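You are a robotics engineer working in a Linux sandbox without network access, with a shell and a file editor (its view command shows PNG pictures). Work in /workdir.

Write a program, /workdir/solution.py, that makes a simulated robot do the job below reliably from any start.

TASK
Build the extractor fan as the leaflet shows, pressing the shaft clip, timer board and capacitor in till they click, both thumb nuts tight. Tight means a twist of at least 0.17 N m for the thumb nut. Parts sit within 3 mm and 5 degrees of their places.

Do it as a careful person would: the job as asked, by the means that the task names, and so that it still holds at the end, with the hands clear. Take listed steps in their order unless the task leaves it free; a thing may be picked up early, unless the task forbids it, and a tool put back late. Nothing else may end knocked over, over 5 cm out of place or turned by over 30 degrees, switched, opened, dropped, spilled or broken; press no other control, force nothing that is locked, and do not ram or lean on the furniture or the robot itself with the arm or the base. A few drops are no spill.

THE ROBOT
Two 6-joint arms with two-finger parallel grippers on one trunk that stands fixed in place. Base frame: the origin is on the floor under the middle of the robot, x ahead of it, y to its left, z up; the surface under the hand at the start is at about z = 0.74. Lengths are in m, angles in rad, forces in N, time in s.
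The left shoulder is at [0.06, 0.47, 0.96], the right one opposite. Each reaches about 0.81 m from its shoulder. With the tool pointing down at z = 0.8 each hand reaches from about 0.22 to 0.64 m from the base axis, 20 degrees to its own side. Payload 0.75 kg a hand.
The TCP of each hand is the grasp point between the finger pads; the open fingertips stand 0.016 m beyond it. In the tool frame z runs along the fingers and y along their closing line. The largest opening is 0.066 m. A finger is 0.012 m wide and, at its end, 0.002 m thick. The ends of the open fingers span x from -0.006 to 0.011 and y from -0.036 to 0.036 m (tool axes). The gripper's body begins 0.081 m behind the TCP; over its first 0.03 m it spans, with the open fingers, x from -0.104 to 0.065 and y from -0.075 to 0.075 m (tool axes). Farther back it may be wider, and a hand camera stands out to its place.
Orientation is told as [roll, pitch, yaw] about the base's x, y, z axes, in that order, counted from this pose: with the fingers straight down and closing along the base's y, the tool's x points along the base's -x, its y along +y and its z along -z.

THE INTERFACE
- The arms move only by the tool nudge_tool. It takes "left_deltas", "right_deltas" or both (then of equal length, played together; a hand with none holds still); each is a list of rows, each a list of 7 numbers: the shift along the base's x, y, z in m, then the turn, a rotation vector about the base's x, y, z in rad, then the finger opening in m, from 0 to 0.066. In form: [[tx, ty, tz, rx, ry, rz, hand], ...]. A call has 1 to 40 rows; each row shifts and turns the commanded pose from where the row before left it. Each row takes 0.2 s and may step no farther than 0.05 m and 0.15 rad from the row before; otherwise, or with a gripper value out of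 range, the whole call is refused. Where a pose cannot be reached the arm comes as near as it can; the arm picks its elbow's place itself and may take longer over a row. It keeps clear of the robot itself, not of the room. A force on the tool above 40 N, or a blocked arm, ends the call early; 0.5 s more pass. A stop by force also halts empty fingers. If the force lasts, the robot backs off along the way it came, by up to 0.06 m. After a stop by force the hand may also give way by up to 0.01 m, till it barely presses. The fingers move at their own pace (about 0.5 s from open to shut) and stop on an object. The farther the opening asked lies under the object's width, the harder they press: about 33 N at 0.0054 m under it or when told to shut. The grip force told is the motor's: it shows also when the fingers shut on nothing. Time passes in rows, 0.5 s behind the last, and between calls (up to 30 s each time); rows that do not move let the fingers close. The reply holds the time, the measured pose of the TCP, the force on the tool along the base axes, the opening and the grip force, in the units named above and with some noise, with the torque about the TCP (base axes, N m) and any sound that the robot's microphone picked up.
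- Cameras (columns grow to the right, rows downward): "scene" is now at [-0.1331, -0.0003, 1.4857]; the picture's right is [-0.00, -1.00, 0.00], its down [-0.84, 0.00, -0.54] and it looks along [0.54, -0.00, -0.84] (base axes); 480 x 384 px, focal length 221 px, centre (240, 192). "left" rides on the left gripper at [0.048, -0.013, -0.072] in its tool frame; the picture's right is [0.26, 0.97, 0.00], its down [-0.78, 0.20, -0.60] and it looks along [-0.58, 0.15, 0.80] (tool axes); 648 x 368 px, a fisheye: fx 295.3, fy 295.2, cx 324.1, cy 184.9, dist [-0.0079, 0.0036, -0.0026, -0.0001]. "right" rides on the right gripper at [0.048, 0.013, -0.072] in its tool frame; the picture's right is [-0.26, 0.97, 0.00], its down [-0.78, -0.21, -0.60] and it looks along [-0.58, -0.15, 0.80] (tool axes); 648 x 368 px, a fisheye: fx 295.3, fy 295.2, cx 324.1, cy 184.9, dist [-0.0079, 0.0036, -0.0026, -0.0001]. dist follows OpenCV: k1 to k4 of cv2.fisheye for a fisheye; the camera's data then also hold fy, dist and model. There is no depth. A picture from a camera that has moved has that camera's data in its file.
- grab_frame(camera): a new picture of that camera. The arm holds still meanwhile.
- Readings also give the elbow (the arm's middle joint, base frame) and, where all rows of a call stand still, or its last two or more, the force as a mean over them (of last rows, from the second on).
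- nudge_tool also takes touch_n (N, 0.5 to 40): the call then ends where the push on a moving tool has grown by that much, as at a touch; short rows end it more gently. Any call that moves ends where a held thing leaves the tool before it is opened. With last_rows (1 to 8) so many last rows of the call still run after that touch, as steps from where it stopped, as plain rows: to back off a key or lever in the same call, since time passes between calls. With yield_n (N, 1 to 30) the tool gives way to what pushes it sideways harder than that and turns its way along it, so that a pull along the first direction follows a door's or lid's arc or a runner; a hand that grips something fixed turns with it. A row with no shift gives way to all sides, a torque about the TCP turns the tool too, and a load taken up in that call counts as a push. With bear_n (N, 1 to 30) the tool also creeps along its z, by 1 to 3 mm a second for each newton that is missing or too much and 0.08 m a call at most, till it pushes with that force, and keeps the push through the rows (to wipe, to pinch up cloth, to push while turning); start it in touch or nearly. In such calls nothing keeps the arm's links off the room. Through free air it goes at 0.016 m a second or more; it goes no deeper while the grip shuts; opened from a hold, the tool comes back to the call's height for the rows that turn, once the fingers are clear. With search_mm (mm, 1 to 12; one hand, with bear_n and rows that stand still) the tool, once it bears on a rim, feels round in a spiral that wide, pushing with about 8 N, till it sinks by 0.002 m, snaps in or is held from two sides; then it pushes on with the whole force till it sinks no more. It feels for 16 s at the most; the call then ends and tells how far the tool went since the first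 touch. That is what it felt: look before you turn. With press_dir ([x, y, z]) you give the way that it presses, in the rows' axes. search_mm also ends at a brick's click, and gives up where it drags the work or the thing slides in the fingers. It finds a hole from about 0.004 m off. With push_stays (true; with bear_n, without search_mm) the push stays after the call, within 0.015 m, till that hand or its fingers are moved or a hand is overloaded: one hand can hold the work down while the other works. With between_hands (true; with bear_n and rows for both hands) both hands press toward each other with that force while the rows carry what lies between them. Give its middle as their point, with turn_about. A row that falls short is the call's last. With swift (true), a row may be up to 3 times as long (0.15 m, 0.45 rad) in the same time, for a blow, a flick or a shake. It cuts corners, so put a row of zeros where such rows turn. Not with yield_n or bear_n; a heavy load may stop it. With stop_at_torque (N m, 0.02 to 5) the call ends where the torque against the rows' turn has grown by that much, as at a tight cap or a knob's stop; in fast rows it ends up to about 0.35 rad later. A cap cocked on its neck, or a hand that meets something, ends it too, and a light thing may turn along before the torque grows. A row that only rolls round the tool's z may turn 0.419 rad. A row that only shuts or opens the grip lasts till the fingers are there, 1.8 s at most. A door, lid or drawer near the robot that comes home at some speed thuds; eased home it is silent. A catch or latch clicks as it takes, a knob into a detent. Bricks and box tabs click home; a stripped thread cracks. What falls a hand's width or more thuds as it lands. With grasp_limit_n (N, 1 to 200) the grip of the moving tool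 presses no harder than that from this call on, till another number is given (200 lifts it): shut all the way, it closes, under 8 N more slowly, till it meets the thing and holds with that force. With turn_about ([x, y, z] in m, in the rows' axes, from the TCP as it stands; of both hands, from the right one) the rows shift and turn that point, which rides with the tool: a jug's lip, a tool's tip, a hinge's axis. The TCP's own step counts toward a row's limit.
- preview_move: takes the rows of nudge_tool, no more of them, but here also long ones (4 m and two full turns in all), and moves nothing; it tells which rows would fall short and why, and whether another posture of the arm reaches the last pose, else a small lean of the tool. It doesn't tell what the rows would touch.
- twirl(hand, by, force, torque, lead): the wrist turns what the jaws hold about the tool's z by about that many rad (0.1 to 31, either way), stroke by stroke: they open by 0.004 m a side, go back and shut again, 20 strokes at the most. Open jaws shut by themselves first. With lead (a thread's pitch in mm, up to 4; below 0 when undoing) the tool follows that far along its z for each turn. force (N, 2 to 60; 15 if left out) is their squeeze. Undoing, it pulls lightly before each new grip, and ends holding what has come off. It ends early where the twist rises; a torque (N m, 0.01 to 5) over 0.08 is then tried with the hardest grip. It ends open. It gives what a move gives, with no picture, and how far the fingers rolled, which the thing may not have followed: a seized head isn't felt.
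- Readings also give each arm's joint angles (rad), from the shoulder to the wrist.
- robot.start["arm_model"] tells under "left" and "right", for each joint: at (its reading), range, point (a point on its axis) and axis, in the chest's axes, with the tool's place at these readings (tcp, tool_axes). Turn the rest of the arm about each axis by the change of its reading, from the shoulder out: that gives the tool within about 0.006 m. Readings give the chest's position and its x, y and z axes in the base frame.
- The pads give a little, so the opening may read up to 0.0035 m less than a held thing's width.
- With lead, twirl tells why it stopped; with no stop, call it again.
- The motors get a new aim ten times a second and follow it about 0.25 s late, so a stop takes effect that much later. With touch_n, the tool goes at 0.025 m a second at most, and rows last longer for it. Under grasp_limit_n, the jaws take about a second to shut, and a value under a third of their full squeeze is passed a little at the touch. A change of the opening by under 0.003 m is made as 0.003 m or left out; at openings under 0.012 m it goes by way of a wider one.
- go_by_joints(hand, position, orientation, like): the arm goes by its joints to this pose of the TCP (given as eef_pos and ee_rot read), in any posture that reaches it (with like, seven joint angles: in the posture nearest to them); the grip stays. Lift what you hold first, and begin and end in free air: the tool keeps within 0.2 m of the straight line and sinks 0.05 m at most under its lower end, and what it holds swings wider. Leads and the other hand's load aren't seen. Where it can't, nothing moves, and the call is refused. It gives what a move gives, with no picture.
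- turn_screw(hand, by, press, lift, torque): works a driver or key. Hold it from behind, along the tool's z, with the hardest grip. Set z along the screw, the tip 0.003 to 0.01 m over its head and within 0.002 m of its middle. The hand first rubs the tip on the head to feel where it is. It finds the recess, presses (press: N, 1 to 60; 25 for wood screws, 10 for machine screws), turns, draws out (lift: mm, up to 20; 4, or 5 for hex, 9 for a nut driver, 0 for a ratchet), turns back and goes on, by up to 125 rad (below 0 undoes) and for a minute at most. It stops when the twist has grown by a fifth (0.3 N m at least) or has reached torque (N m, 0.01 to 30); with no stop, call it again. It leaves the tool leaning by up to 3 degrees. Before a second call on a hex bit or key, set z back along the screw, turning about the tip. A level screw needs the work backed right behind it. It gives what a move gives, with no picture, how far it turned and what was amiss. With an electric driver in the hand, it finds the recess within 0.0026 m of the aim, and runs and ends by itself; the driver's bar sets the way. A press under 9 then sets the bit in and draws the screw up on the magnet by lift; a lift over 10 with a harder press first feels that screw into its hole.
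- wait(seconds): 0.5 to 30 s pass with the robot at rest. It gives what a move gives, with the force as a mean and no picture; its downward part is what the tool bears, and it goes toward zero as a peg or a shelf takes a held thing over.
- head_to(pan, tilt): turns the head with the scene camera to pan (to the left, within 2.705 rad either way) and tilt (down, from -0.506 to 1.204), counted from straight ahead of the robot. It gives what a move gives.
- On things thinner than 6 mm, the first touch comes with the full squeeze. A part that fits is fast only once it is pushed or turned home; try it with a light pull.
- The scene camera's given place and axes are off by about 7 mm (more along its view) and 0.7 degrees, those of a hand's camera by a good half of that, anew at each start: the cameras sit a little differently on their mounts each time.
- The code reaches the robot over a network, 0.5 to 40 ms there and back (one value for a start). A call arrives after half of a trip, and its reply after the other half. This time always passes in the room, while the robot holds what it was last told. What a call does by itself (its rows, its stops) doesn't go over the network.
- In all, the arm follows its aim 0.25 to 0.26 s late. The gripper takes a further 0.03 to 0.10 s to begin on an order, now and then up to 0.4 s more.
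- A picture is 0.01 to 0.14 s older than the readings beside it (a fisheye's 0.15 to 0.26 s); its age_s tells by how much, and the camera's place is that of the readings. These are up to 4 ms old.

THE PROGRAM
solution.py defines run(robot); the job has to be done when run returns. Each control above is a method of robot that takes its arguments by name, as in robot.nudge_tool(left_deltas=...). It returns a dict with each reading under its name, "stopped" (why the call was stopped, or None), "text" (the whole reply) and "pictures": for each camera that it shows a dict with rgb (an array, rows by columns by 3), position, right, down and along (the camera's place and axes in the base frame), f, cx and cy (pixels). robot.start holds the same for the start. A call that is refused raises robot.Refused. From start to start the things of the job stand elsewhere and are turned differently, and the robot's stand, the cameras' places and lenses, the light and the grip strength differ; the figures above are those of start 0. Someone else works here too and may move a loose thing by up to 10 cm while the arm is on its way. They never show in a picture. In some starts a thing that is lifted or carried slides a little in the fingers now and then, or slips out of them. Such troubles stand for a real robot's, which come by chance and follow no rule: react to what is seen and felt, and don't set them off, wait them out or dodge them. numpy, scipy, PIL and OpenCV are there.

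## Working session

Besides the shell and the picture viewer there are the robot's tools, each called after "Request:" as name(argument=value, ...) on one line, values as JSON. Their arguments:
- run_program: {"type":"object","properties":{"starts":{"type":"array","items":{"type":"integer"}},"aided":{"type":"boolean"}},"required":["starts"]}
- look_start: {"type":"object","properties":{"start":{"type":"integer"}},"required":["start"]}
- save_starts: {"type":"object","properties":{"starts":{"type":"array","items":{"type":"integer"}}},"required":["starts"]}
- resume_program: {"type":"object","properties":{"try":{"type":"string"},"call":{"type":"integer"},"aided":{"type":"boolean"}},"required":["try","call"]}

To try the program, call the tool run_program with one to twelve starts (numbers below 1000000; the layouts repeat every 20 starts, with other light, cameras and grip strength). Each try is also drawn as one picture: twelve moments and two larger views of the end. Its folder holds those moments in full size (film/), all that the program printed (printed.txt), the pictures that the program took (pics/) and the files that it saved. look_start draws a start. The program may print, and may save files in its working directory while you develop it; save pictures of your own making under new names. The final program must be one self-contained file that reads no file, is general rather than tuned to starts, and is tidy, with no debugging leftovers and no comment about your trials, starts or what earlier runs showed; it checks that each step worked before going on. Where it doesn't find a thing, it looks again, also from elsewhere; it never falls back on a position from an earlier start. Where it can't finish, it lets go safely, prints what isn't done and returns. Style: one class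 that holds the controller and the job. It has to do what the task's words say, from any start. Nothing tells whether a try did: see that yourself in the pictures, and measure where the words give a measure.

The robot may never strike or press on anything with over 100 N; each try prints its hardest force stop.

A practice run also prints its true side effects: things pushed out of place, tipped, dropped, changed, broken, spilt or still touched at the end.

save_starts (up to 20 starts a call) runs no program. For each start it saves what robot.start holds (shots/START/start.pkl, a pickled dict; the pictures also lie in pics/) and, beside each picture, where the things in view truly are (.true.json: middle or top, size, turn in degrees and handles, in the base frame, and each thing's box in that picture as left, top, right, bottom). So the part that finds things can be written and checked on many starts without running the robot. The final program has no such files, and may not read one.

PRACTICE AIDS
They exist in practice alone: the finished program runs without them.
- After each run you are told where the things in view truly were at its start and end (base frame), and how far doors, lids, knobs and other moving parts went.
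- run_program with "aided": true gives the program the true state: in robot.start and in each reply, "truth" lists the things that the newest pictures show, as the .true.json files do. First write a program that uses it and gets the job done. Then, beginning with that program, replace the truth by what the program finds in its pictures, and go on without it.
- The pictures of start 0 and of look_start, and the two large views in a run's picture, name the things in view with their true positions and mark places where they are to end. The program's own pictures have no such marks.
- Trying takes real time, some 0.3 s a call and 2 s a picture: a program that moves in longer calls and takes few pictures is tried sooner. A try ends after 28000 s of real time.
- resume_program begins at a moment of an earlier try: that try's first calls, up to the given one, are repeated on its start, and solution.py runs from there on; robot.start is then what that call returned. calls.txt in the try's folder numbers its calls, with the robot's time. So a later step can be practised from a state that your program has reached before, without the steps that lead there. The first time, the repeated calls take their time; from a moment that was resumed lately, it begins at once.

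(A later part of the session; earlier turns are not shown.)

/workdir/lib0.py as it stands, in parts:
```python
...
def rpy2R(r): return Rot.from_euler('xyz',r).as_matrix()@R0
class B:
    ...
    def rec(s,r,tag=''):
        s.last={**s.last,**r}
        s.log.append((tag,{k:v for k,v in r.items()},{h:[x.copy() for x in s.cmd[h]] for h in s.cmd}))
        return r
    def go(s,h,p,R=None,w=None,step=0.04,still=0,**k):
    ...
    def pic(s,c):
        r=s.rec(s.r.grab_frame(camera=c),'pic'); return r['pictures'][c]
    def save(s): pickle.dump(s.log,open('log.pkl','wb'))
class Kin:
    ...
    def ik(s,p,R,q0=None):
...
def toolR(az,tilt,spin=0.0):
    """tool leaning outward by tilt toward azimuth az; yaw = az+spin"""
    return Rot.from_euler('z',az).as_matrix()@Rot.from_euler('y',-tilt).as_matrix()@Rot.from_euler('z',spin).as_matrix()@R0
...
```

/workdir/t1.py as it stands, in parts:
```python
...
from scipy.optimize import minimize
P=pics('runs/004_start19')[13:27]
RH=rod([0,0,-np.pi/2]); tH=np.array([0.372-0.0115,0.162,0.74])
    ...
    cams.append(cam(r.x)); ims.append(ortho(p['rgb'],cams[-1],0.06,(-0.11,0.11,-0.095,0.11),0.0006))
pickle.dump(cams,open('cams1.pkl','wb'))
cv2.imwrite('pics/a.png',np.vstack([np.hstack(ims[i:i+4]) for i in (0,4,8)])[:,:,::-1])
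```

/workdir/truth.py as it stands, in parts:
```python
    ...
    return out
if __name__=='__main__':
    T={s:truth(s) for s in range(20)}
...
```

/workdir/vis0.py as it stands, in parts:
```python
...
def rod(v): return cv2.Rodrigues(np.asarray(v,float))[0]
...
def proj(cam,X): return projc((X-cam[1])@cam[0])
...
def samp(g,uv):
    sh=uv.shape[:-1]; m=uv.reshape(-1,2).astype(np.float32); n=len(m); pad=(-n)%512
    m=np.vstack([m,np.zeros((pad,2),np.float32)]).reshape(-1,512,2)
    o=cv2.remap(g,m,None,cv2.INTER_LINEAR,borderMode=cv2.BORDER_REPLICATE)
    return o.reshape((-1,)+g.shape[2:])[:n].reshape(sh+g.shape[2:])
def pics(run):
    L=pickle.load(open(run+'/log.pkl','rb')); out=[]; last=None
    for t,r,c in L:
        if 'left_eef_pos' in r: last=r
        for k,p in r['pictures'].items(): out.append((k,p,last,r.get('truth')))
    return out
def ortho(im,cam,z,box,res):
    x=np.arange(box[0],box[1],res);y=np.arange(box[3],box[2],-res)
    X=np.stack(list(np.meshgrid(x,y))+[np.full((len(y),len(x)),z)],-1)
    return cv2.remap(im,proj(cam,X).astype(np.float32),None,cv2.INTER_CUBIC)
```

View /workdir/pics/a.png

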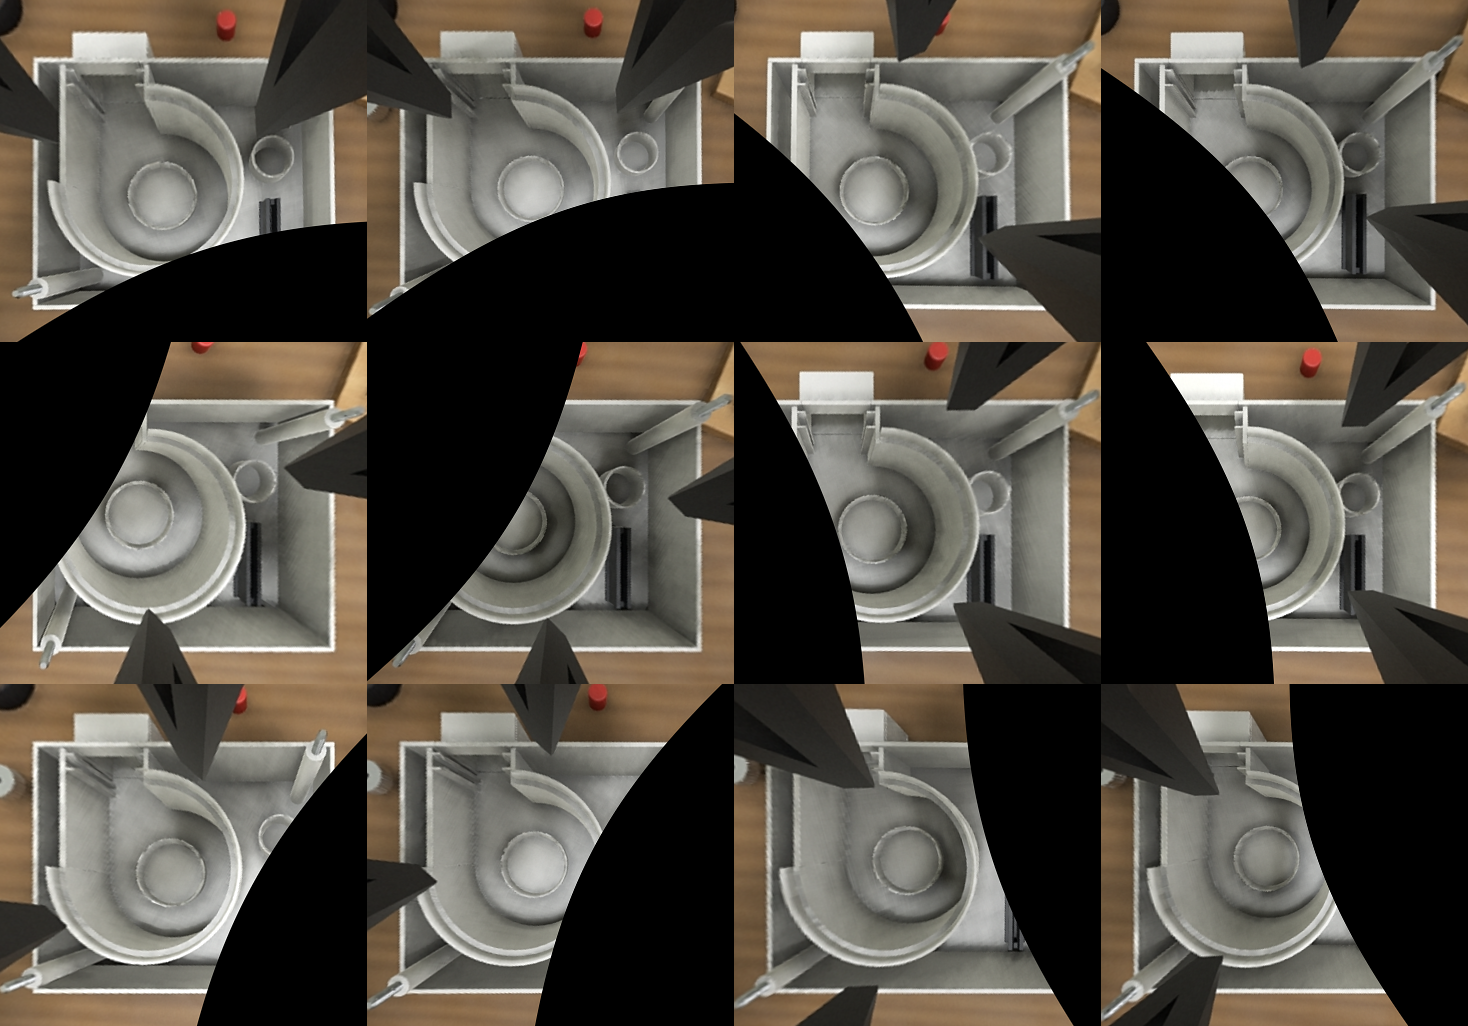

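```bash
cd /workdir; cat > t2.py <<'E'
from vis0 import *
import warnings; warnings.simplefilter('ignore')
P=pics('runs/004_start19')[13:27]; cams=pickle.load(open('cams1.pkl','rb'))
fm=(np.max([p[1]['rgb'].min(2) for p in P],0)<95); fm=cv2.dilate(cv2.morphologyEx(fm.astype(np.uint8),cv2.MORPH_OPEN,np.ones((3,3))),np.ones((7,7)))
def stack(z,box,res):
    S=[]
    for (k,p,l,t),c in zip(P,cams):
        im=p['rgb'].mean(2).astype(np.float32); im[fm>0]=np.nan; im[:2]=np.nan; im[-2:]=np.nan
        o=ortho(im,c,z,box,res); o[o==0]=np.nan; S.append(o)
    return np.array(S)
def grid(m,box,res,z):
    m=cv2.cvtColor(np.clip(np.nan_to_num(m)*1.5-70,0,255).astype(np.uint8),cv2.COLOR_GRAY2BGR)
    for x in np.arange(np.ceil(box[0]*100),box[1]*100): 
        u=int((x/100-box[0])/res); cv2.line(m,(u,0),(u,8),(0,0,255),1); cv2.putText(m,str(int(x*10)),(u-8,20),0,0.35,(0,0,255))
    for y in np.arange(np.ceil(box[2]*100),box[3]*100): 
        v=int((box[3]-y/100)/res); cv2.line(m,(0,v),(8,v),(0,0,255),1); cv2.putText(m,str(int(y*10)),(10,v+3),0,0.35,(0,0,255))
    return m
if __name__=='__main__':
  for nm,box in dict(cup=(-0.05,0.005,-0.025,0.025),sock=(0.04,0.08,0.01,0.05),conn=(0.045,0.075,-0.06,0.0),scroll=(0.02,0.04,-0.02,0.02),rail=(-0.076,-0.02,0.06,0.073),post=(0.07,0.09,0.055,0.075),post2=(-0.09,-0.07,-0.075,-0.055),spig=(-0.07,-0.015,0.08,0.1)).items():
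    zs=np.arange(0.005,0.095,0.001); sc=[]
    for z in zs:
        S=stack(z,box,0.0004); m=np.nanmedian(S,0); m=np.nan_to_num(m,nan=np.nanmean(m)); sc.append(np.mean((m-cv2.GaussianBlur(m,(0,0),2))[3:-3,3:-3]**2))
    sc=np.array(sc); pk=[i for i in range(1,len(zs)-1) if sc[i]>sc[i-1] and sc[i]>sc[i+1]]
    print(nm,[(round(float(zs[i]),3),round(float(sc[i]),1)) for i in sorted(pk,key=lambda i:-sc[i])[:3]])
  box=(-0.095,0.095,-0.08,0.105)
  cv2.imwrite('pics/a.png',grid(np.nanmedian(stack(0.06,box,0.00016),0),box,0.00016,0))
E
time python3 t2.py
```

```text
cup [(0.018, 18.0), (0.039, 9.4), (0.064, 8.1)]
sock [(0.083, 40.1), (0.089, 36.8), (0.029, 28.6)]
conn [(0.091, 60.6), (0.086, 58.7), (0.088, 57.7)]
scroll [(0.063, 71.2), (0.074, 57.3), (0.078, 51.6)]
rail [(0.089, 99.2), (0.093, 91.8), (0.079, 76.6)]
post [(0.064, 66.7), (0.093, 42.3), (0.08, 37.3)]
post2 [(0.068, 85.7), (0.064, 83.7), (0.079, 73.7)]
spig [(0.058, 24.8), (0.052, 21.2), (0.07, 21.0)]
real	0m45.935s
user	0m45.154s
sys	0m0.488s
```

View /workdir/pics/a.png

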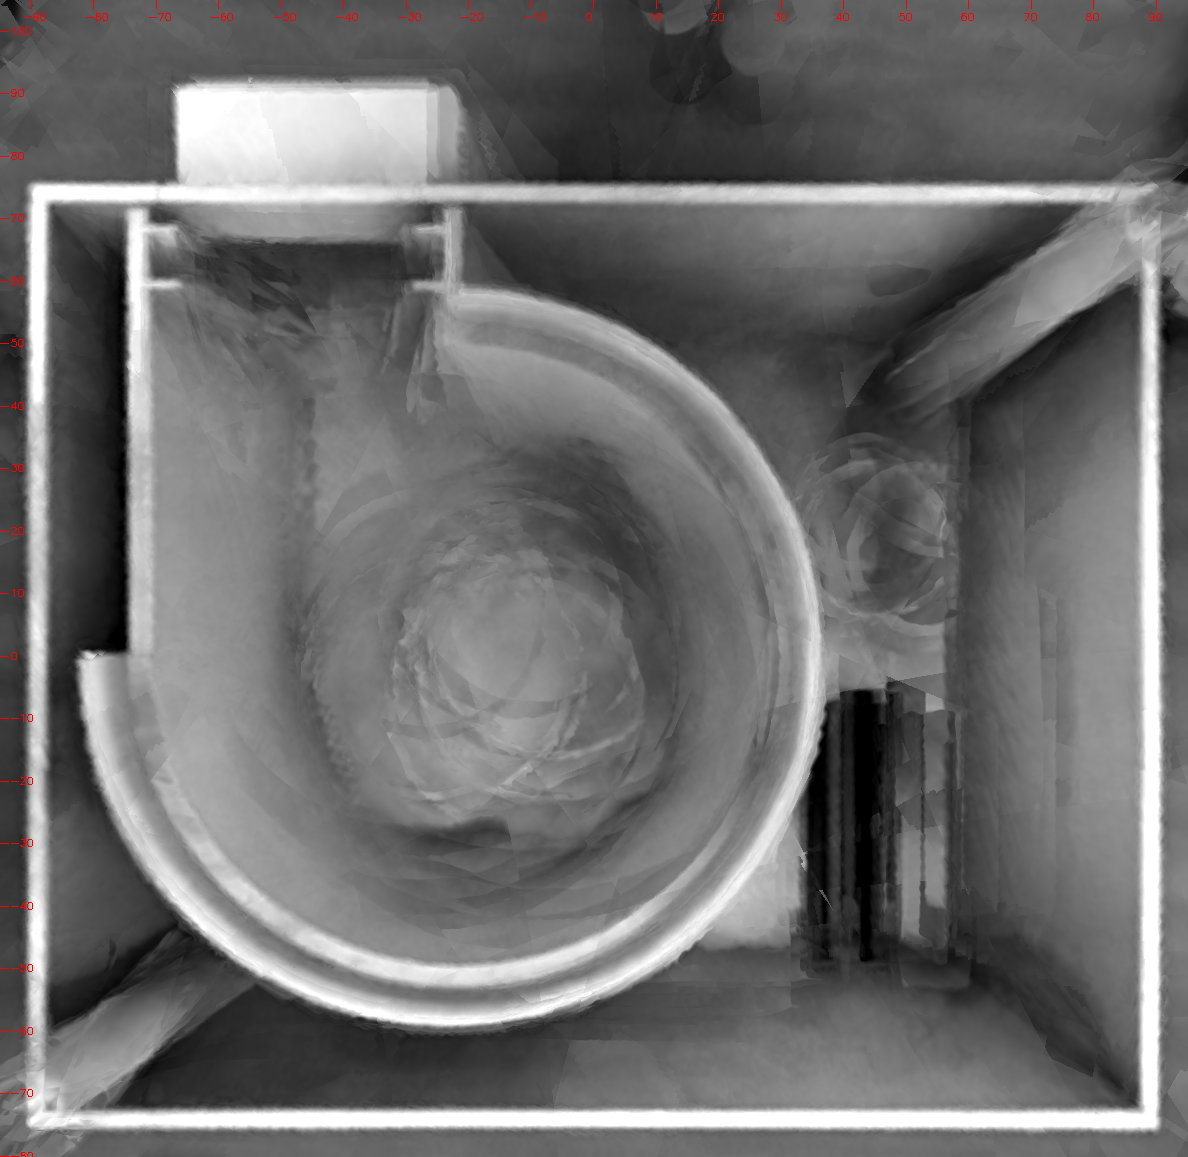

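```bash
cd /workdir; cat > t3.py <<'E'
from t2 import *
def tri(obs):
    A=np.zeros((3,3));b=np.zeros(3)
    for i,u,v in obs:
        c=cams[i][1]; d=np.array([-0.11+u*0.0006,0.11-v*0.0006,0.06])-c; d/=np.linalg.norm(d); M=np.eye(3)-np.outer(d,d); A+=M;b+=M@c
    return np.linalg.solve(A,b)*1000
print(tri([(0,273,157),(1,270,153),(4,254,140),(5,257,146)]))
print(tri([(2,358,43),(4,364,69),(5,364,55),(8,321,49)]))
print(tri([(0,16,294),(4,45,324),(8,2,303),(10,8,320)]))
print(tri([(2,253,197),(3,256,194),(4,255,181),(5,258,186),(0,274,199)]),tri([(2,253,279),(3,257,273),(4,255,265),(5,258,268)]))
ims=[]
for z,box in [(0.018,(-0.06,0.015,-0.0375,0.0375)),(0.022,(0.025,0.1,-0.01,0.065)),(0.018,(0.025,0.1,-0.07,0.005)),(0.06,(-0.085,-0.01,0.025,0.1))]:
    ims.append(grid(np.nanmedian(stack(z,box,0.00015),0)[:500,:500]*(1 if box[2]>-0.06 else 1)+(0 if box[2]>-0.06 else 30),box,0.00015,0))
cv2.imwrite('pics/a.png',np.hstack(ims[:3]))
E
python3 t3.py
```

```text
[59.794  25.5454 29.2095]
[73.9449 59.9228 94.5596]
[-74.1866 -60.1034  92.7621]
[60.8743 -4.5157 25.93  ] [ 58.2419 -63.5993  31.0241]
```

View /workdir/pics/a.png

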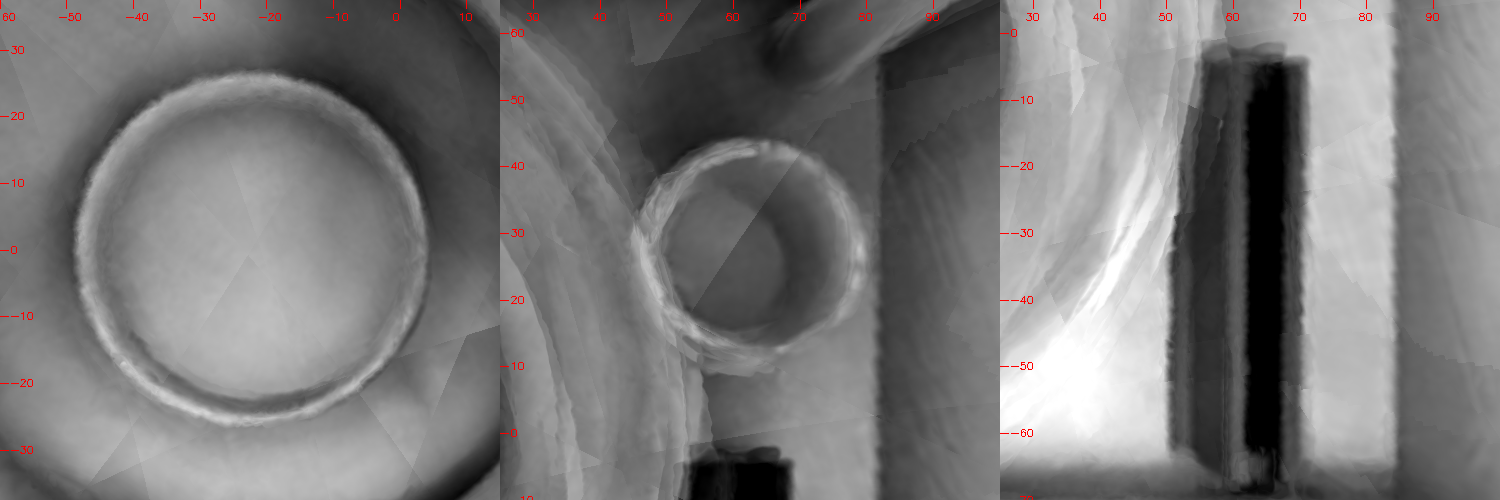

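```bash
cd /workdir
cat > trk0.py <<'E'
from vis0 import *
def bar(a,b,w,step=3.,sign=1):
    a=np.array(a,float);b=np.array(b,float);L=np.linalg.norm(b-a);n=max(2,int(L/step));s=(np.arange(n)+.5)/n
    T=(b-a)/L; return np.c_[a+np.outer(s,b-a),np.tile(T,(n,1)),np.tile(np.array(w,float),(n,1)),np.full(n,sign)]
def arc(c,r,w,a0=0,a1=360,n=40,sign=1):
    a=np.radians(a0+(np.arange(n)+.5)/n*(a1-a0)); u=np.c_[np.cos(a),np.sin(a),0*a]
    return np.c_[np.array(c)+r*u,-u[:,1],u[:,0],0*a,u*w,np.full(n,sign)]
# rows: P(3) T(3) W(3) kind: 1 bright bar, -1 dark bar, 0 step bright toward W
def hidden(P,c,walls):
    d=c-P; a=walls[None,:,:2]-P[:,None,:2]; e=(walls[:,2:4]-walls[:,:2])[None]
    cr=lambda u,v:u[...,0]*v[...,1]-u[...,1]*v[...,0]
    den=cr(d[:,None,:2],e)+1e-12; t=cr(a,e)/den; s=cr(a,d[:,None,:2])/den
    return ((t>0.004)&(t<1)&(s>=0)&(s<=1)&(P[:,2:3]+t*d[:,2:3]<walls[None,:,4])).any(1)
def polywall(pts,z): pts=np.array(pts,float); return np.c_[pts[:-1],pts[1:],np.full(len(pts)-1,z)]
def ringwall(c,r,z,a0=0,a1=360,n=16): a=np.radians(np.linspace(a0,a1,n+1)); return polywall(np.c_[c[0]+r*np.cos(a),c[1]+r*np.sin(a)],z)
def measure(g,mask,cam,E,rng):
    P,T,W,k=E[:,:3],E[:,3:6],E[:,6:9],E[:,9]
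    u=proj(cam,P); t=proj(cam,P+T*0.5)-u; t/=np.linalg.norm(t,axis=1)[:,None]+1e-9; n=np.c_[-t[:,1],t[:,0]]
    w=((proj(cam,P+W)-u)*n).sum(1); n*=np.sign(w)[:,None]; w=np.where(k==0,0,np.maximum(np.abs(w),1.0))
    s=np.arange(-rng,rng+.01,0.5)
    def grad(o):
        b=u[:,None]+(s[None]+o[:,None])[...,None]*n[:,None]
        return sum(samp(g,b+n[:,None]*.7+j*t[:,None])-samp(g,b-n[:,None]*.7+j*t[:,None]) for j in(-1.5,0,1.5))/3
    r=np.where(k[:,None]==0,grad(w),k[:,None]*(grad(-w)-grad(w)))
    i=np.argmax(r*np.exp(-.5*(s/rng)**2),1); ii=np.clip(i,1,len(s)-2); j=np.arange(len(i))
    a,b,c=r[j,ii-1],r[j,ii],r[j,ii+1]; off=s[ii]+0.5*np.clip(0.5*(a-c)/(a-2*b+c-1e-9),-1,1)
    ok=(u[:,0]>3)&(u[:,0]<644)&(u[:,1]>3)&(u[:,1]<364)&(samp(mask,u)<0.01)&(i==ii)&(b>3)
    return u+n*off[:,None],n,np.where(ok,np.minimum(b/20,1),0)
E
cat > hfit.py <<'E'
from trk0 import *
par=dict(H=50,wt=1.25,sx=-22.5,sy=0,lr=57.2,lz=53,lw=1.1,er=51.2,ez=48,cr=25,cz=8.5,cw=1.1,kx=60,ky=25.5,kr=14.6,kz=18,ox=-72.5,oz=50,o2x=-22.3,r1=59.4,r2=68.2,rz=50,
  px=74,py=60,pr=5,pz=68,sp0=-69,sp1=-26,spy=97,spz=42,c0=53,c1=67,cz2=17,cy0=-4,cy1=-62,cs0=58,cs1=62,sr=2.5,st=84)
def model(p):
    H=p['H'];w=p['wt'];a=90-w;b=75-w;E={}
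    E['rim']=np.vstack([bar((-a+3,k*b,H),(a-3,k*b,H),(0,w,0)) for k in(-1,1)]+[bar((k*a,-b+3,H),(k*a,b-3,H),(w,0,0)) for k in(-1,1)])
    c=(p['sx'],p['sy'])
    E['lip']=arc(c+(p['lz'],),p['lr'],p['lw'],-178,88,80)
    E['ledge']=arc(c+(p['ez'],),p['er'],1.5,-178,88,60)
    E['cup']=arc(c+(p['cz'],),p['cr'],p['cw'])
    E['sock']=arc((p['kx'],p['ky'],p['kz']),p['kr'],1.0,n=24)
    E['out']=np.vstack([bar((p['ox'],3,p['oz']),(p['ox'],70,p['oz']),(1.25,0,0),3.2),bar((p['o2x'],60,p['oz']),(p['o2x'],70,p['oz']),(1.25,0,0))])
    E['rails']=np.vstack([bar((x0,y,p['rz']),(x0+4,y,p['rz']),(0,.6,0),1.3) for x0 in(-70.5,-28.5) for y in(p['r1'],p['r2'])])
    E['post']=np.vstack([arc((k*p['px'],k*p['py'],p['pz']),p['pr'],-1,n=12,sign=0) for k in(-1,1)])
    E['spig']=np.vstack([bar((-66,p['spy'],p['spz']),(-29,p['spy'],p['spz']),(0,-1,0),sign=0),bar((p['sp0'],78,p['spz']),(p['sp0'],95,p['spz']),(1,0,0),sign=0),bar((p['sp1'],78,p['spz']),(p['sp1'],95,p['spz']),(-1,0,0),sign=0)])
    z=p['cz2']
    E['conn']=np.vstack([bar((p['c1'],-8,z),(p['c1'],-58,z),(1,0,0),sign=0),bar((p['c0'],-8,3),(p['c0'],-58,3),(-1,0,0),sign=0),bar((54,p['cy0'],z),(66,p['cy0'],z),(0,1,0),sign=0),bar((54,p['cy1'],z),(66,p['cy1'],z),(0,-1,0),sign=0)])
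    return E
def walls(p):
    return np.vstack([polywall([(-87.5,-72.5),(87.5,-72.5),(87.5,72.5),(-87.5,72.5),(-87.5,-72.5)],p['H']-.3),polywall([(-90,-75),(90,-75),(90,75),(-90,75),(-90,-75)],p['H']-.3),
      ringwall((p['sx'],0),58.5,p['lz']-.3,-180,90,30),ringwall((p['sx'],0),55.5,p['lz']-.3,-180,90,30),polywall([(-72.5,0),(-72.5,72)],49)]+[ringwall((k*74,k*60),4,66,n=6) for k in(-1,1)])
def bundle(G,masks,cams,par,free,rngs=(6,4,3,2.5,2)):
    for rng in rngs:
        E=model(par); names=np.concatenate([[k]*len(v) for k,v in E.items()]); E=np.vstack(list(E.values())); wl=walls(par)
        dP=[]
        for k in free: q=dict(par); q[k]+=1e-3; dP.append((np.vstack(list(model(q).values()))[:,:3]-E[:,:3])/1e-3)
        obs=[]
        for g,m,c in zip(G,masks,cams):
            u,n,w=measure(g,m,c,E,rng); w=w*~hidden(E[:,:3],c[1],wl); s=w>0; obs.append((s,u[s],n[s],w[s]))
        X=E[:,:3].copy()
        for it in range(4):
            nf=len(free); A=np.eye(nf)*0.05; bb=np.zeros(nf); st=[]; allr=[];alln=[]
            for (s,u,n,w),c in zip(obs,cams):
                P=X[s]; u0=proj(c,P); r=((u-u0)*n).sum(1)
                g=np.stack([((proj(c,P+d*1e-3)-u0)*n).sum(1)/1e-3 for d in np.eye(3)],1)
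                Jc=np.c_[np.cross(P,g),g]; Jp=np.stack([(d[s]*g).sum(1) for d in dP],1) if nf else np.zeros((len(r),0))
                ww=w/(1+(r/(rng*0.25))**2); Hc=np.linalg.inv(Jc.T@(Jc*ww[:,None])+1e-3*np.eye(6)); B=Jc.T@(Jp*ww[:,None]); bc=Jc.T@(ww*r)
                A+=Jp.T@(Jp*ww[:,None])-B.T@Hc@B; bb+=Jp.T@(ww*r)-B.T@Hc@bc; st.append((Hc,B,bc)); allr.append(r); alln.append(names[s])
            dp=np.linalg.solve(A,bb) if nf else np.zeros(0)
            for k,d,D in zip(free,dp,dP): par[k]+=d; X+=D*d
            for i,(Hc,B,bc) in enumerate(st):
                x=Hc@(bc-B@dp); Q=rod(x[:3]); cams[i]=(Q.T@cams[i][0],Q.T@(cams[i][1]-x[3:]))
    r=np.concatenate(allr);nn=np.concatenate(alln)
    print({k:(int((nn==k).sum()),round(float(np.median(np.abs(r[nn==k]))),2)) for k in dict.fromkeys(names)})
    print({k:round(float(par[k]),2) for k in free})
    return cams
def overlay(im,cam,E,sc=2):
    o=cv2.resize(im,None,fx=sc,fy=sc,interpolation=cv2.INTER_CUBIC)
    for u in proj(cam,E): cv2.circle(o,tuple(int(x) for x in((u+.5)*sc-.5)*4),3,(255,0,0),-1,cv2.LINE_AA,2)
    return o
if __name__=='__main__':
    P=pics('runs/004_start19')[13:27]; cams=[(R,c*1000-[0,0,10]) for R,c in pickle.load(open('cams1.pkl','rb'))]
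    fm=(np.max([p[1]['rgb'].min(2) for p in P],0)<95); fm=cv2.dilate(cv2.morphologyEx(fm.astype(np.uint8),cv2.MORPH_OPEN,np.ones((3,3))),np.ones((9,9))).astype(np.float32)
    G=[p[1]['rgb'].mean(2).astype(np.float32) for p in P]
    cams=bundle(G,[fm]*14,cams,par,[k for k in par if k not in('H','wt','lw','cw','cs0','cs1','sr','st')])
    pickle.dump((cams,par),open('cams2.pkl','wb'))
    E=np.vstack(list(model(par).values()))[:,:3]
    cv2.imwrite('pics/a.png',np.vstack([overlay(P[i][1]['rgb'],cams[i],E[~hidden(E,cams[i][1],walls(par))],3)[:720,400:1600][::-1,::-1] for i in(2,8)])[:,:,::-1])
E
python3 hfit.py
```

```text
{np.str_('rim'): (1425, 0.07), np.str_('lip'): (815, 0.11), np.str_('ledge'): (402, 0.16), np.str_('cup'): (487, 0.18), np.str_('sock'): (176, 0.14), np.str_('out'): (176, 0.1), np.str_('rails'): (115, 0.1), np.str_('post'): (146, 0.18), np.str_('spig'): (190, 0.07), np.str_('conn'): (248, 0.07)}
{'sx': -22.01, 'sy': -0.02, 'lr': 55.7, 'lz': 54.26, 'er': 51.46, 'ez': 49.02, 'cr': 24.97, 'cz': 9.43, 'kx': 60.22, 'ky': 26.05, 'kr': 14.68, 'kz': 18.32, 'ox': -74.34, 'oz': 48.22, 'o2x': -23.47, 'r1': 59.66, 'r2': 68.62, 'rz': 48.69, 'px': 75.17, 'py': 60.17, 'pr': 5.47, 'pz': 67.59, 'sp0': -71.98, 'sp1': -25.11, 'spy': 98.14, 'spz': 41.26, 'c0': 52.04, 'c1': 65.58, 'cz2': 16.8, 'cy0': -4.11, 'cy1': -65.41}
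```

View /workdir/pics/a.png

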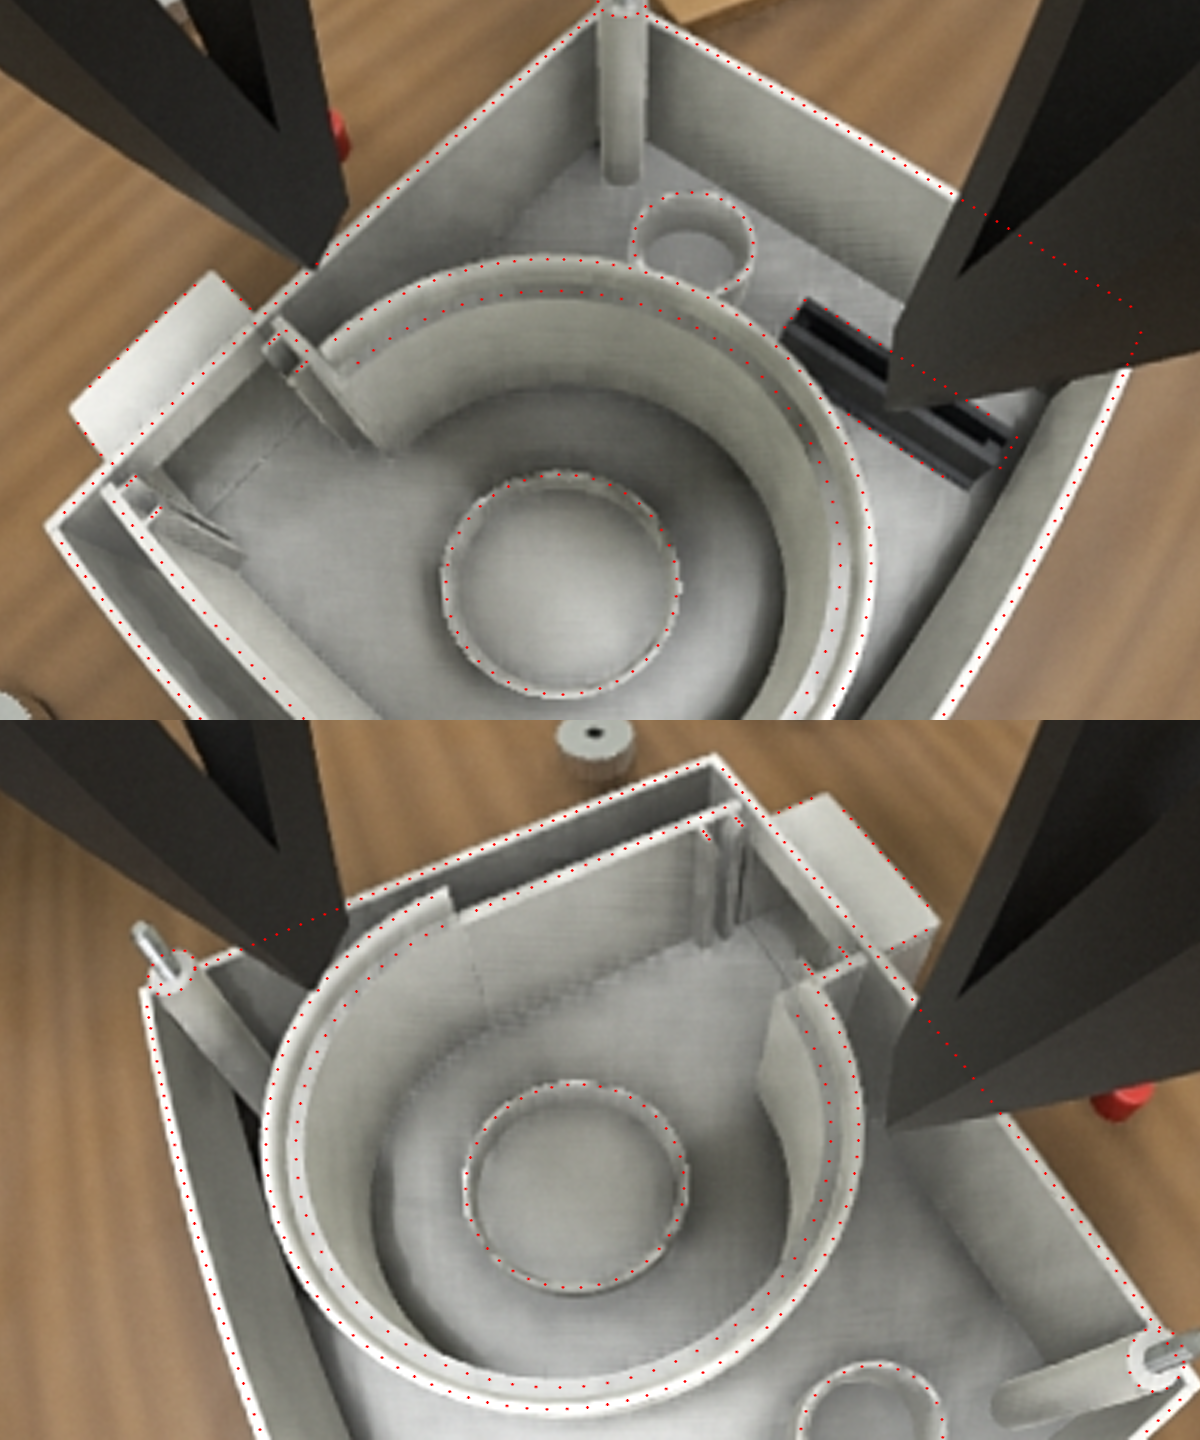

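```bash
cd /workdir; cp lib0.py solution.py; cat >> solution.py <<'E'
def run(robot):
    b=B(robot); K={h:Kin(robot.start,h) for h in('left','right')}
    T={t['name']:t for t in robot.start['truth']}
    H=np.array(T['fan housing']['centre'])*[1,1,0]
    rng=np.random.default_rng(1)
    b.go('right',[0.33,-0.4,1.05],rpy2R([0,0,0]))
    p=H+[0,0,0.87]; R=toolR(-0.7,0)
    b.go('left',p,R,still=2); b.pic('left')
    for w in (0.05,0.035,0.02,0.008,0.0,0.066):
        b.go('left',p,w=w,still=3); b.pic('left')
    for s in (1,3,10): b.rec(robot.wait(seconds=s),'wait')
    for ax in range(3):
        for k in list(range(1,8))+list(range(6,-8,-1))+[-4,-2,0]:
            b.go('left',p+np.eye(3)[ax]*0.003*k,still=2)
            if k%3==0: b.pic('left')
    for i in range(30):
        while 1:
            az=rng.uniform(-2.4,1.6); tl=rng.uniform(-0.2,0.6)
            pp=H+[rng.uniform(-.04,.04),rng.uniform(-.04,.04),rng.uniform(0.87,0.95)]-np.array([np.cos(az),np.sin(az),0])*(0.02+tl*0.12)
            R=toolR(az,tl); q,e=K['left'].ik(pp,R)
            if e<1e-3 and q[2]>0.4 and abs(q[5])<2.6 and q[4]<2.0: break
        b.go('left',pp,R,still=2); b.pic('left')
    b.go('left',[0.3,0.5,1.0],rpy2R([0,0,0]))
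    for i in range(14):
        while 1:
            az=rng.uniform(0,2.2); tl=rng.uniform(-0.1,0.8)
            pp=H+[rng.uniform(-.04,.04),rng.uniform(-.04,.04),rng.uniform(0.87,0.95)]-np.array([np.cos(az),np.sin(az),0])*(0.02+tl*0.15)
            R=toolR(az,tl); q,e=K['right'].ik(pp,R)
            if e<1e-3 and q[2]>0.4 and abs(q[5])<2.6 and q[4]<2.0: break
        b.go('right',pp,R,still=2); b.pic('right')
    b.save()
E
```

```text
(no output)
```

Request:
run_program(starts=[16,12,17], aided=true)

```text
start 16: the program ran to its end; ended at 238 s after 203 calls; force stops 0; side effects: none; picture: runs/005_start16/film.png
truly, at the start (base frame, m): fan housing middle [0.354, 0.134, 0.782], turned 88.0 degrees; draught flap middle [0.433, -0.056, 0.781], turned -101.0 degrees; rubber motor mount middle [0.323, -0.045, 0.748], turned 155.0 degrees; fan motor middle [0.358, 0.362, 0.763], turned -85.0 degrees; blue impeller middle [0.345, 0.48, 0.75], turned 0.0 degrees; grey inlet ring middle [0.503, 0.365, 0.747], turned -22.0 degrees; round lint filter middle [0.468, -0.245, 0.747], turned 0.0 degrees; grille cover middle [0.609, -0.123, 0.76], turned 88.0 degrees; timer board middle [0.474, -0.064, 0.779], turned 169.0 degrees; capacitor middle [0.503, 0.101, 0.752], turned 170.0 degrees; thumb nut middle [0.514, 0.248, 0.747], turned 5.0 degrees; thumb nut middle [0.561, 0.155, 0.747], turned 56.0 degrees; small slotted holder middle [0.456, -0.061, 0.756], turned -101.0 degrees
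truly, at the end (base frame, m): fan housing middle [0.354, 0.134, 0.782], turned 88.0 degrees; draught flap middle [0.433, -0.056, 0.781], turned -101.0 degrees; rubber motor mount middle [0.323, -0.045, 0.748], turned 155.0 degrees; fan motor middle [0.358, 0.362, 0.763], turned -85.0 degrees; blue impeller middle [0.345, 0.48, 0.75], turned 0.0 degrees; grey inlet ring middle [0.503, 0.365, 0.747], turned -22.0 degrees; round lint filter middle [0.468, -0.245, 0.747], turned 0.0 degrees; grille cover middle [0.609, -0.123, 0.76], turned 88.0 degrees; red shaft clip middle [0.579, 0.484, 0.746], turned 155.0 degrees; timer board middle [0.474, -0.064, 0.779], turned 169.0 degrees; capacitor middle [0.503, 0.101, 0.752], turned 170.0 degrees; thumb nut middle [0.514, 0.248, 0.747], turned 5.0 degrees; thumb nut middle [0.561, 0.155, 0.747], turned 56.0 degrees; small slotted holder middle [0.456, -0.061, 0.756], turned -101.0 degrees; leaflet middle [0.823, 0.001, 0.873], turned -95.0 degrees
] err [-0.2097  0.6579 -5.3743] [0.7735 1.8474 0.2194] F [1.2, -2.1, 0.3] None []
go left [0.2956 0.1273 0.9059] err [ 0.3805  3.1701 -0.2717] [ 0.4984 -0.2153 -0.1441] F [-0.9, 1.9, -0.5] None []
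go left [0.3263 0.1219 0.8951] err [-3.9486  1.2604 -0.3307] [-0.1641  0.8713 -0.0678] F [-0.8, 2.4, -0.4] None []
go left [0.3707 0.2028 0.9333] err [-0.5513 -1.1095 -3.5907] [ 0.1724  1.4773 -0.1711] F [1.6, -1.2, 0.2] None []
go left [0.3446 0.1175 0.91  ] err [-0.262   4.7413 -1.1285] [ 0.9868 -0.228  -0.1552] F [-1.3, 3.0, 0.3] None []
go left [0.3524 0.1418 0.9105] err [-3.9705  1.4811 -1.5852] [ 0.6099  1.7883 -0.1543] F [-1.9, 2.6, -0.5] None []
go left [0.3575 0.1196 0.8819] err [-1.7473  5.6549 -1.6238] [ 0.9246 -0.1646 -0.1098] F [-1.3, 2.3, -0.7] None []
go left [0.3 0.5 1. ] err [-2.9 -2.6 -3.3] [-0.8032  1.0878  0.1222] F [0.2, 0.3, -1.8] None []
go right [0.2747 0.0461 0.9117] err [-1.6188 -7.5448 -0.122 ] [-0.673   0.467   0.5411] F [0.0, -2.2, 0.9] None []
go right [0.3439 0.0734 0.9491] err [-4.0545 -1.7869 -1.0575] [0.1145 0.8294 0.172 ] F [-3.0, -4.7, -0.8] None []
go right [0.3356 0.1018 0.8713] err [-3.4145 -1.8072 -3.7462] [-0.8613  1.973   0.2625] F [-3.1, -3.9, 0.3] None []
go right [0.2251 0.0753 0.9185] err [  0.758   -2.0174 -10.3547] [-1.0456  0.2693  0.6816] F [1.2, 2.0, -1.0] None []
go right [0.3611 0.0666 0.8721] err [-2.4336 -3.4108 -1.3188] [-0.9941  1.9996  0.1404] F [-3.4, -3.4, -0.5] None []
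go right [0.3216 0.0583 0.8878] err [ -2.7552  -5.4742 -13.3005] [-1.1543  1.4381  0.2972] F [-0.5, -0.4, -1.5] None []
go right [0.3405 0.0704 0.8901] err [-3.9924 -3.845  -5.7014] [-1.0826  1.8849  0.5916] F [-0.8, -1.6, -0.6] None []
go right [0.2241 0.1337 0.9123] err [-0.4578 -3.1778 -2.3378] [-0.675  -0.2062  1.0734] F [0.6, -4.7, -0.1] None []
go right [0.2009 0.0892 0.8815] err [ -1.1656  -3.9871 -11.2202] [-1.4517  0.0509  0.3621] F [-0.4, 3.9, -1.4] None []
go right [0.325  0.0554 0.884 ] err [-3.0447 -3.8779 -0.5868] [-0.8461  1.7561 -0.2779] F [-1.6, -3.4, -0.1] None []
go right [0.3989 0.075  0.8718] err [-2.0796 -2.509  -2.1094] [-0.5071  1.7459  0.1687] F [0.9, 1.9, -0.4] None []
go right [ 0.2741 -0.0102  0.9361] err [ 1.8719 -3.4628 -5.8979] [-0.7704  0.8346  0.5907] F [1.7, 2.8, -0.6] None []
go right [0.2358 0.08   0.8791] err [ 0.1198 -5.9778  0.9461] [-0.6128 -0.4046  0.8453] F [0.9, -3.3, 0.4] None []
go right [0.4099 0.0387 0.9254] err [-1.823  -2.1481  0.171 ] [-0.7715  2.1054  0.2525] F [-3.0, -2.7, -0.4] None []

start 12: the program ran to its end; ended at 235 s after 203 calls; force stops 0; side effects: none; picture: runs/005_start12/film.png
truly, at the start (base frame, m): fan housing middle [0.374, 0.075, 0.782], turned 102.0 degrees; draught flap middle [0.365, -0.104, 0.781], turned -87.0 degrees; rubber motor mount middle [0.471, 0.27, 0.748], turned -172.0 degrees; fan motor middle [0.522, 0.168, 0.763], turned -161.0 degrees; blue impeller middle [0.355, 0.378, 0.75], turned 155.0 degrees; grey inlet ring middle [0.578, 0.362, 0.747], turned -7.0 degrees; round lint filter middle [0.338, -0.283, 0.747], turned -129.0 degrees; grille cover middle [0.51, -0.273, 0.76], turned -75.0 degrees; red shaft clip middle [0.543, -0.004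, 0.746], turned -178.0 degrees; timer board middle [0.406, -0.102, 0.779], turned -177.0 degrees; capacitor middle [0.571, -0.113, 0.752], turned 86.0 degrees; thumb nut middle [0.408, 0.234, 0.747], turned -38.0 degrees; thumb nut middle [0.609, 0.159, 0.747], turned 51.0 degrees; small slotted holder middle [0.388, -0.103, 0.756], turned -87.0 degrees
truly, at the end (base frame, m): fan housing middle [0.374, 0.075, 0.782], turned 102.0 degrees; draught flap middle [0.365, -0.104, 0.781], turned -87.0 degrees; rubber motor mount middle [0.471, 0.27, 0.748], turned -172.0 degrees; fan motor middle [0.522, 0.168, 0.763], turned -161.0 degrees; blue impeller middle [0.355, 0.378, 0.75], turned 155.0 degrees; grey inlet ring middle [0.578, 0.362, 0.747], turned -7.0 degrees; round lint filter middle [0.338, -0.283, 0.747], turned -129.0 degrees; grille cover middle [0.51, -0.273, 0.76], turned -75.0 degrees; red shaft clip middle [0.543, -0.004, 0.746], turned -178.0 degrees; timer board middle [0.406, -0.102, 0.779], turned -177.0 degrees; capacitor middle [0.571, -0.113, 0.752], turned 86.0 degrees; thumb nut middle [0.408, 0.234, 0.747], turned -38.0 degrees; thumb nut middle [0.609, 0.159, 0.747], turned 51.0 degrees; small slotted holder middle [0.388, -0.103, 0.756], turned -87.0 degrees
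rr [-2.9097  1.1579 -7.7743] [1.1128 2.1583 0.2416] F [1.8, -2.2, -0.5] None []
go left [0.3156 0.0683 0.9059] err [-1.0195  4.5701 -0.9717] [ 0.505  -0.1022 -0.431 ] F [-0.3, 2.1, 0.1] None []
go left [0.3463 0.0629 0.8951] err [-2.9486  1.8604 -1.5307] [-0.0261  0.9739 -0.0666] F [-1.8, 2.5, 0.2] None []
go left [0.3907 0.1438 0.9333] err [ 0.0487 -0.4095 -6.4907] [ 0.4899  1.7452 -0.0805] F [1.9, -2.3, 0.6] None []
go left [0.3646 0.0585 0.91  ] err [-0.462   3.9413 -2.6285] [ 0.9528 -0.1828 -0.2701] F [-2.0, 3.3, -0.8] None []
go left [0.3724 0.0828 0.9105] err [-4.3705  2.0811 -2.7852] [ 1.1243  1.8847 -0.0983] F [-2.5, 1.8, -0.2] None []
go left [0.3775 0.0606 0.8819] err [-1.8473  4.9549 -3.2238] [ 1.0021 -0.2483  0.0054] F [-1.9, 2.2, 0.4] None []
go left [0.3 0.5 1. ] err [-4.7 -1.2 -4.1] [-0.9213  1.0272  0.5239] F [0.0, 0.2, -1.3] None []
go right [0.3667 0.0232 0.9373] err [-1.6074 -2.2238 -1.4982] [-0.416   1.8725 -0.557 ] F [-3.1, -3.9, -0.3] None []
go right [ 0.2947 -0.0129  0.9117] err [ 0.9812 -3.5448 -7.222 ] [-0.8463  0.617   0.3693] F [0.3, 2.0, -0.9] None []
go right [0.3639 0.0144 0.9491] err [-4.0545 -1.4869 -2.7575] [0.1005 0.6704 0.0867] F [-2.8, -3.0, -1.2] None []
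go right [0.3905 0.0122 0.9005] err [-5.0348 -2.0616 -2.9194] [-0.4044  1.9263  0.2538] F [-3.0, -3.6, -0.8] None []
go right [0.3556 0.0428 0.8713] err [-2.2145 -1.6072 -1.6462] [-0.7382  1.7589  0.6566] F [0.6, 0.6, 0.0] None []
go right [0.2451 0.0163 0.9185] err [-0.042  -1.4174 -8.3547] [-0.8259  0.4473  0.8524] F [0.3, 2.0, -0.8] None []
go right [0.3811 0.0076 0.8721] err [-6.3336 -3.1108 -1.5188] [-0.6494  2.3245  0.2766] F [-2.1, -2.2, -0.1] None []
go right [ 0.3416 -0.0007  0.8878] err [ -3.6552  -6.3742 -16.0005] [-1.0807  1.8595  0.383 ] F [0.4, 0.0, -2.0] None []
go right [0.3785 0.0292 0.9389] err [-2.6168 -2.3366 -1.9013] [-0.425   1.3864  0.0292] F [-2.4, -3.9, -0.1] None []
go right [0.3605 0.0114 0.8901] err [ -4.8924  -1.545  -12.8014] [-1.3209  2.2448  0.5262] F [2.1, 2.9, -1.3] None []
go right [0.2441 0.0747 0.9123] err [-3.2578 -3.7778 -3.1378] [-0.6752 -0.2055  0.9588] F [-1.5, -3.0, 0.2] None []
go right [0.2209 0.0302 0.8815] err [ -1.3656  -2.9871 -10.2202] [-1.1754  0.0321  0.7105] F [-0.7, 3.7, 0.0] None []
go right [ 0.345  -0.0036  0.884 ] err [-5.4447 -2.1779 -1.5868] [-0.3379  1.6982  0.2373] F [-2.5, -2.7, 0.5] None []
go right [0.2994 0.0798 0.9463] err [-4.2887 -2.1473 -3.4321] [-0.2953  0.1344  0.662 ] F [-0.6, -4.2, -0.7] None []

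start 17: the program ran to its end; ended at 233 s after 203 calls; force stops 0; side effects: none; picture: runs/005_start17/film.png
truly, at the start (base frame, m): fan housing middle [0.392, 0.028, 0.782], turned -178.0 degrees; draught flap middle [0.436, -0.19, 0.781], turned -90.0 degrees; rubber motor mount middle [0.639, 0.146, 0.748], turned -142.0 degrees; fan motor middle [0.531, 0.002, 0.763], turned 146.0 degrees; blue impeller middle [0.412, 0.196, 0.75], turned 67.0 degrees; grey inlet ring middle [0.739, 0.34, 0.747], turned -62.0 degrees; round lint filter middle [0.364, -0.426, 0.747], turned 33.0 degrees; grille cover middle [0.627, -0.229, 0.76], turned 112.0 degrees; red shaft clip middle [0.342, 0.362, 0.746], turned 6.0 degrees; timer board middle [0.478, -0.19, 0.779], turned -180.0 degrees; capacitor middle [0.371, -0.289, 0.752], turned 141.0 degrees; thumb nut middle [0.575, 0.233, 0.747], turned 150.0 degrees; thumb nut middle [0.412, 0.393, 0.747], turned 3.0 degrees; small slotted holder middle [0.459, -0.19, 0.756], turned -90.0 degrees
truly, at the end (base frame, m): fan housing middle [0.392, 0.028, 0.782], turned -178.0 degrees; draught flap middle [0.436, -0.19, 0.781], turned -90.0 degrees; rubber motor mount middle [0.639, 0.146, 0.748], turned -142.0 degrees; fan motor middle [0.531, 0.002, 0.763], turned 146.0 degrees; blue impeller middle [0.412, 0.196, 0.75], turned 67.0 degrees; grey inlet ring middle [0.739, 0.34, 0.747], turned -62.0 degrees; round lint filter middle [0.364, -0.426, 0.747], turned 33.0 degrees; grille cover middle [0.627, -0.229, 0.76], turned 112.0 degrees; red shaft clip middle [0.342, 0.362, 0.746], turned 6.0 degrees; timer board middle [0.478, -0.19, 0.779], turned -180.0 degrees; capacitor middle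 [0.371, -0.289, 0.752], turned 141.0 degrees; thumb nut middle [0.575, 0.233, 0.747], turned 150.0 degrees; thumb nut middle [0.412, 0.393, 0.747], turned 3.0 degrees; small slotted holder middle [0.459, -0.19, 0.756], turned -90.0 degrees
07] [0.8849 2.1135 0.1702] F [2.0, -2.7, -0.6] None []
go left [0.3826 0.0115 0.91  ] err [ 1.838   1.0413 -1.2285] [ 0.885  -0.092  -0.4999] F [-0.7, 2.1, 0.2] None []
go left [0.3904 0.0358 0.9105] err [-1.9705  0.6811 -2.0852] [ 1.1413  2.1337 -0.4306] F [-2.5, 1.0, 0.0] None []
go left [0.3955 0.0136 0.8819] err [ 1.7527  3.5549 -2.2238] [ 0.7513 -0.4005 -0.2364] F [-2.5, 3.7, -0.4] None []
go left [0.3718 0.0214 0.88  ] err [ 1.4067  1.8848 -0.4568] [ 1.2154 -0.3105 -0.359 ] F [-0.6, 0.6, 1.1] None []
go left [ 0.3713 -0.0006  0.9373] err [-2.9242 -1.406  -4.2982] [ 0.6694 -0.1181  0.1848] F [-3.1, 3.1, -1.3] None []
go left [0.3422 0.1102 0.9117] err [-2.716  -1.3701 -3.122 ] [ 0.4212  1.4819 -0.4268] F [0.6, -2.5, -0.3] None []
go left [0.3 0.5 1. ] err [-5.  -5.3  3.5] [-1.3175  0.2878 -0.1113] F [-1.9, 0.2, -0.4] None []
go right [ 0.3819 -0.0326  0.9491] err [-2.7545 -3.4869 -5.5575] [ 0.1925  1.1814 -0.3316] F [-1.9, -3.1, 0.2] None []
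go right [ 0.4085 -0.0348  0.9005] err [-5.9348 -2.9616 -4.7194] [-0.5146  1.9168  0.0227] F [-3.7, -2.6, -0.3] None []
go right [ 0.3736 -0.0042  0.8713] err [ 1.0855 -1.1072  0.3538] [-0.0042  1.1529  0.6366] F [0.5, 0.4, 0.5] None []
go right [ 0.2631 -0.0307  0.9185] err [ 0.958  -0.7174 -7.5547] [-0.6632  0.5054  0.7289] F [1.0, 2.4, -1.0] None []
go right [ 0.3991 -0.0394  0.8721] err [-6.8336 -3.1108 -2.5188] [-0.7521  2.2533  0.2485] F [-1.7, -2.3, 0.4] None []
go right [ 0.3596 -0.0477  0.8878] err [ -0.6552  -3.6742 -13.1005] [-0.4926  1.3995  0.4338] F [2.1, 2.2, -0.1] None []
go right [ 0.3965 -0.0178  0.9389] err [-4.3168 -3.2366 -5.4013] [-0.2816  1.453   0.1724] F [-1.9, -3.0, 0.1] None []
go right [ 0.3785 -0.0356  0.8901] err [ -4.0924  -1.445  -12.1014] [-1.0938  2.4085  0.431 ] F [1.9, 3.6, -0.7] None []
go right [0.2621 0.0277 0.9123] err [-0.6578 -6.4778 -3.4378] [-0.8384 -0.232   0.3986] F [0.0, -3.7, 0.9] None []
go right [ 0.2389 -0.0168  0.8815] err [ 0.1344 -3.2871 -7.5202] [-1.0305 -0.3378  0.3056] F [0.8, 2.1, -0.9] None []
go right [ 0.363  -0.0506  0.884 ] err [-5.5447 -4.5779 -2.4868] [-0.6762  1.8122 -0.1525] F [-2.5, -2.9, 0.2] None []
go right [0.3174 0.0328 0.9463] err [-2.2887 -5.4473 -4.9321] [-0.3422  0.2396  0.3185] F [-1.0, -4.7, -0.6] None []
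go right [ 0.4369 -0.031   0.8718] err [-4.8796 -4.909  -5.3094] [-0.7699  1.9053  0.3897] F [-2.7, -2.9, 0.1] None []
go right [0.3077 0.0222 0.8908] err [-0.8517 -6.482  -4.0291] [-0.411   0.0223  0.2074] F [-1.1, -3.3, 0.1] None []
```

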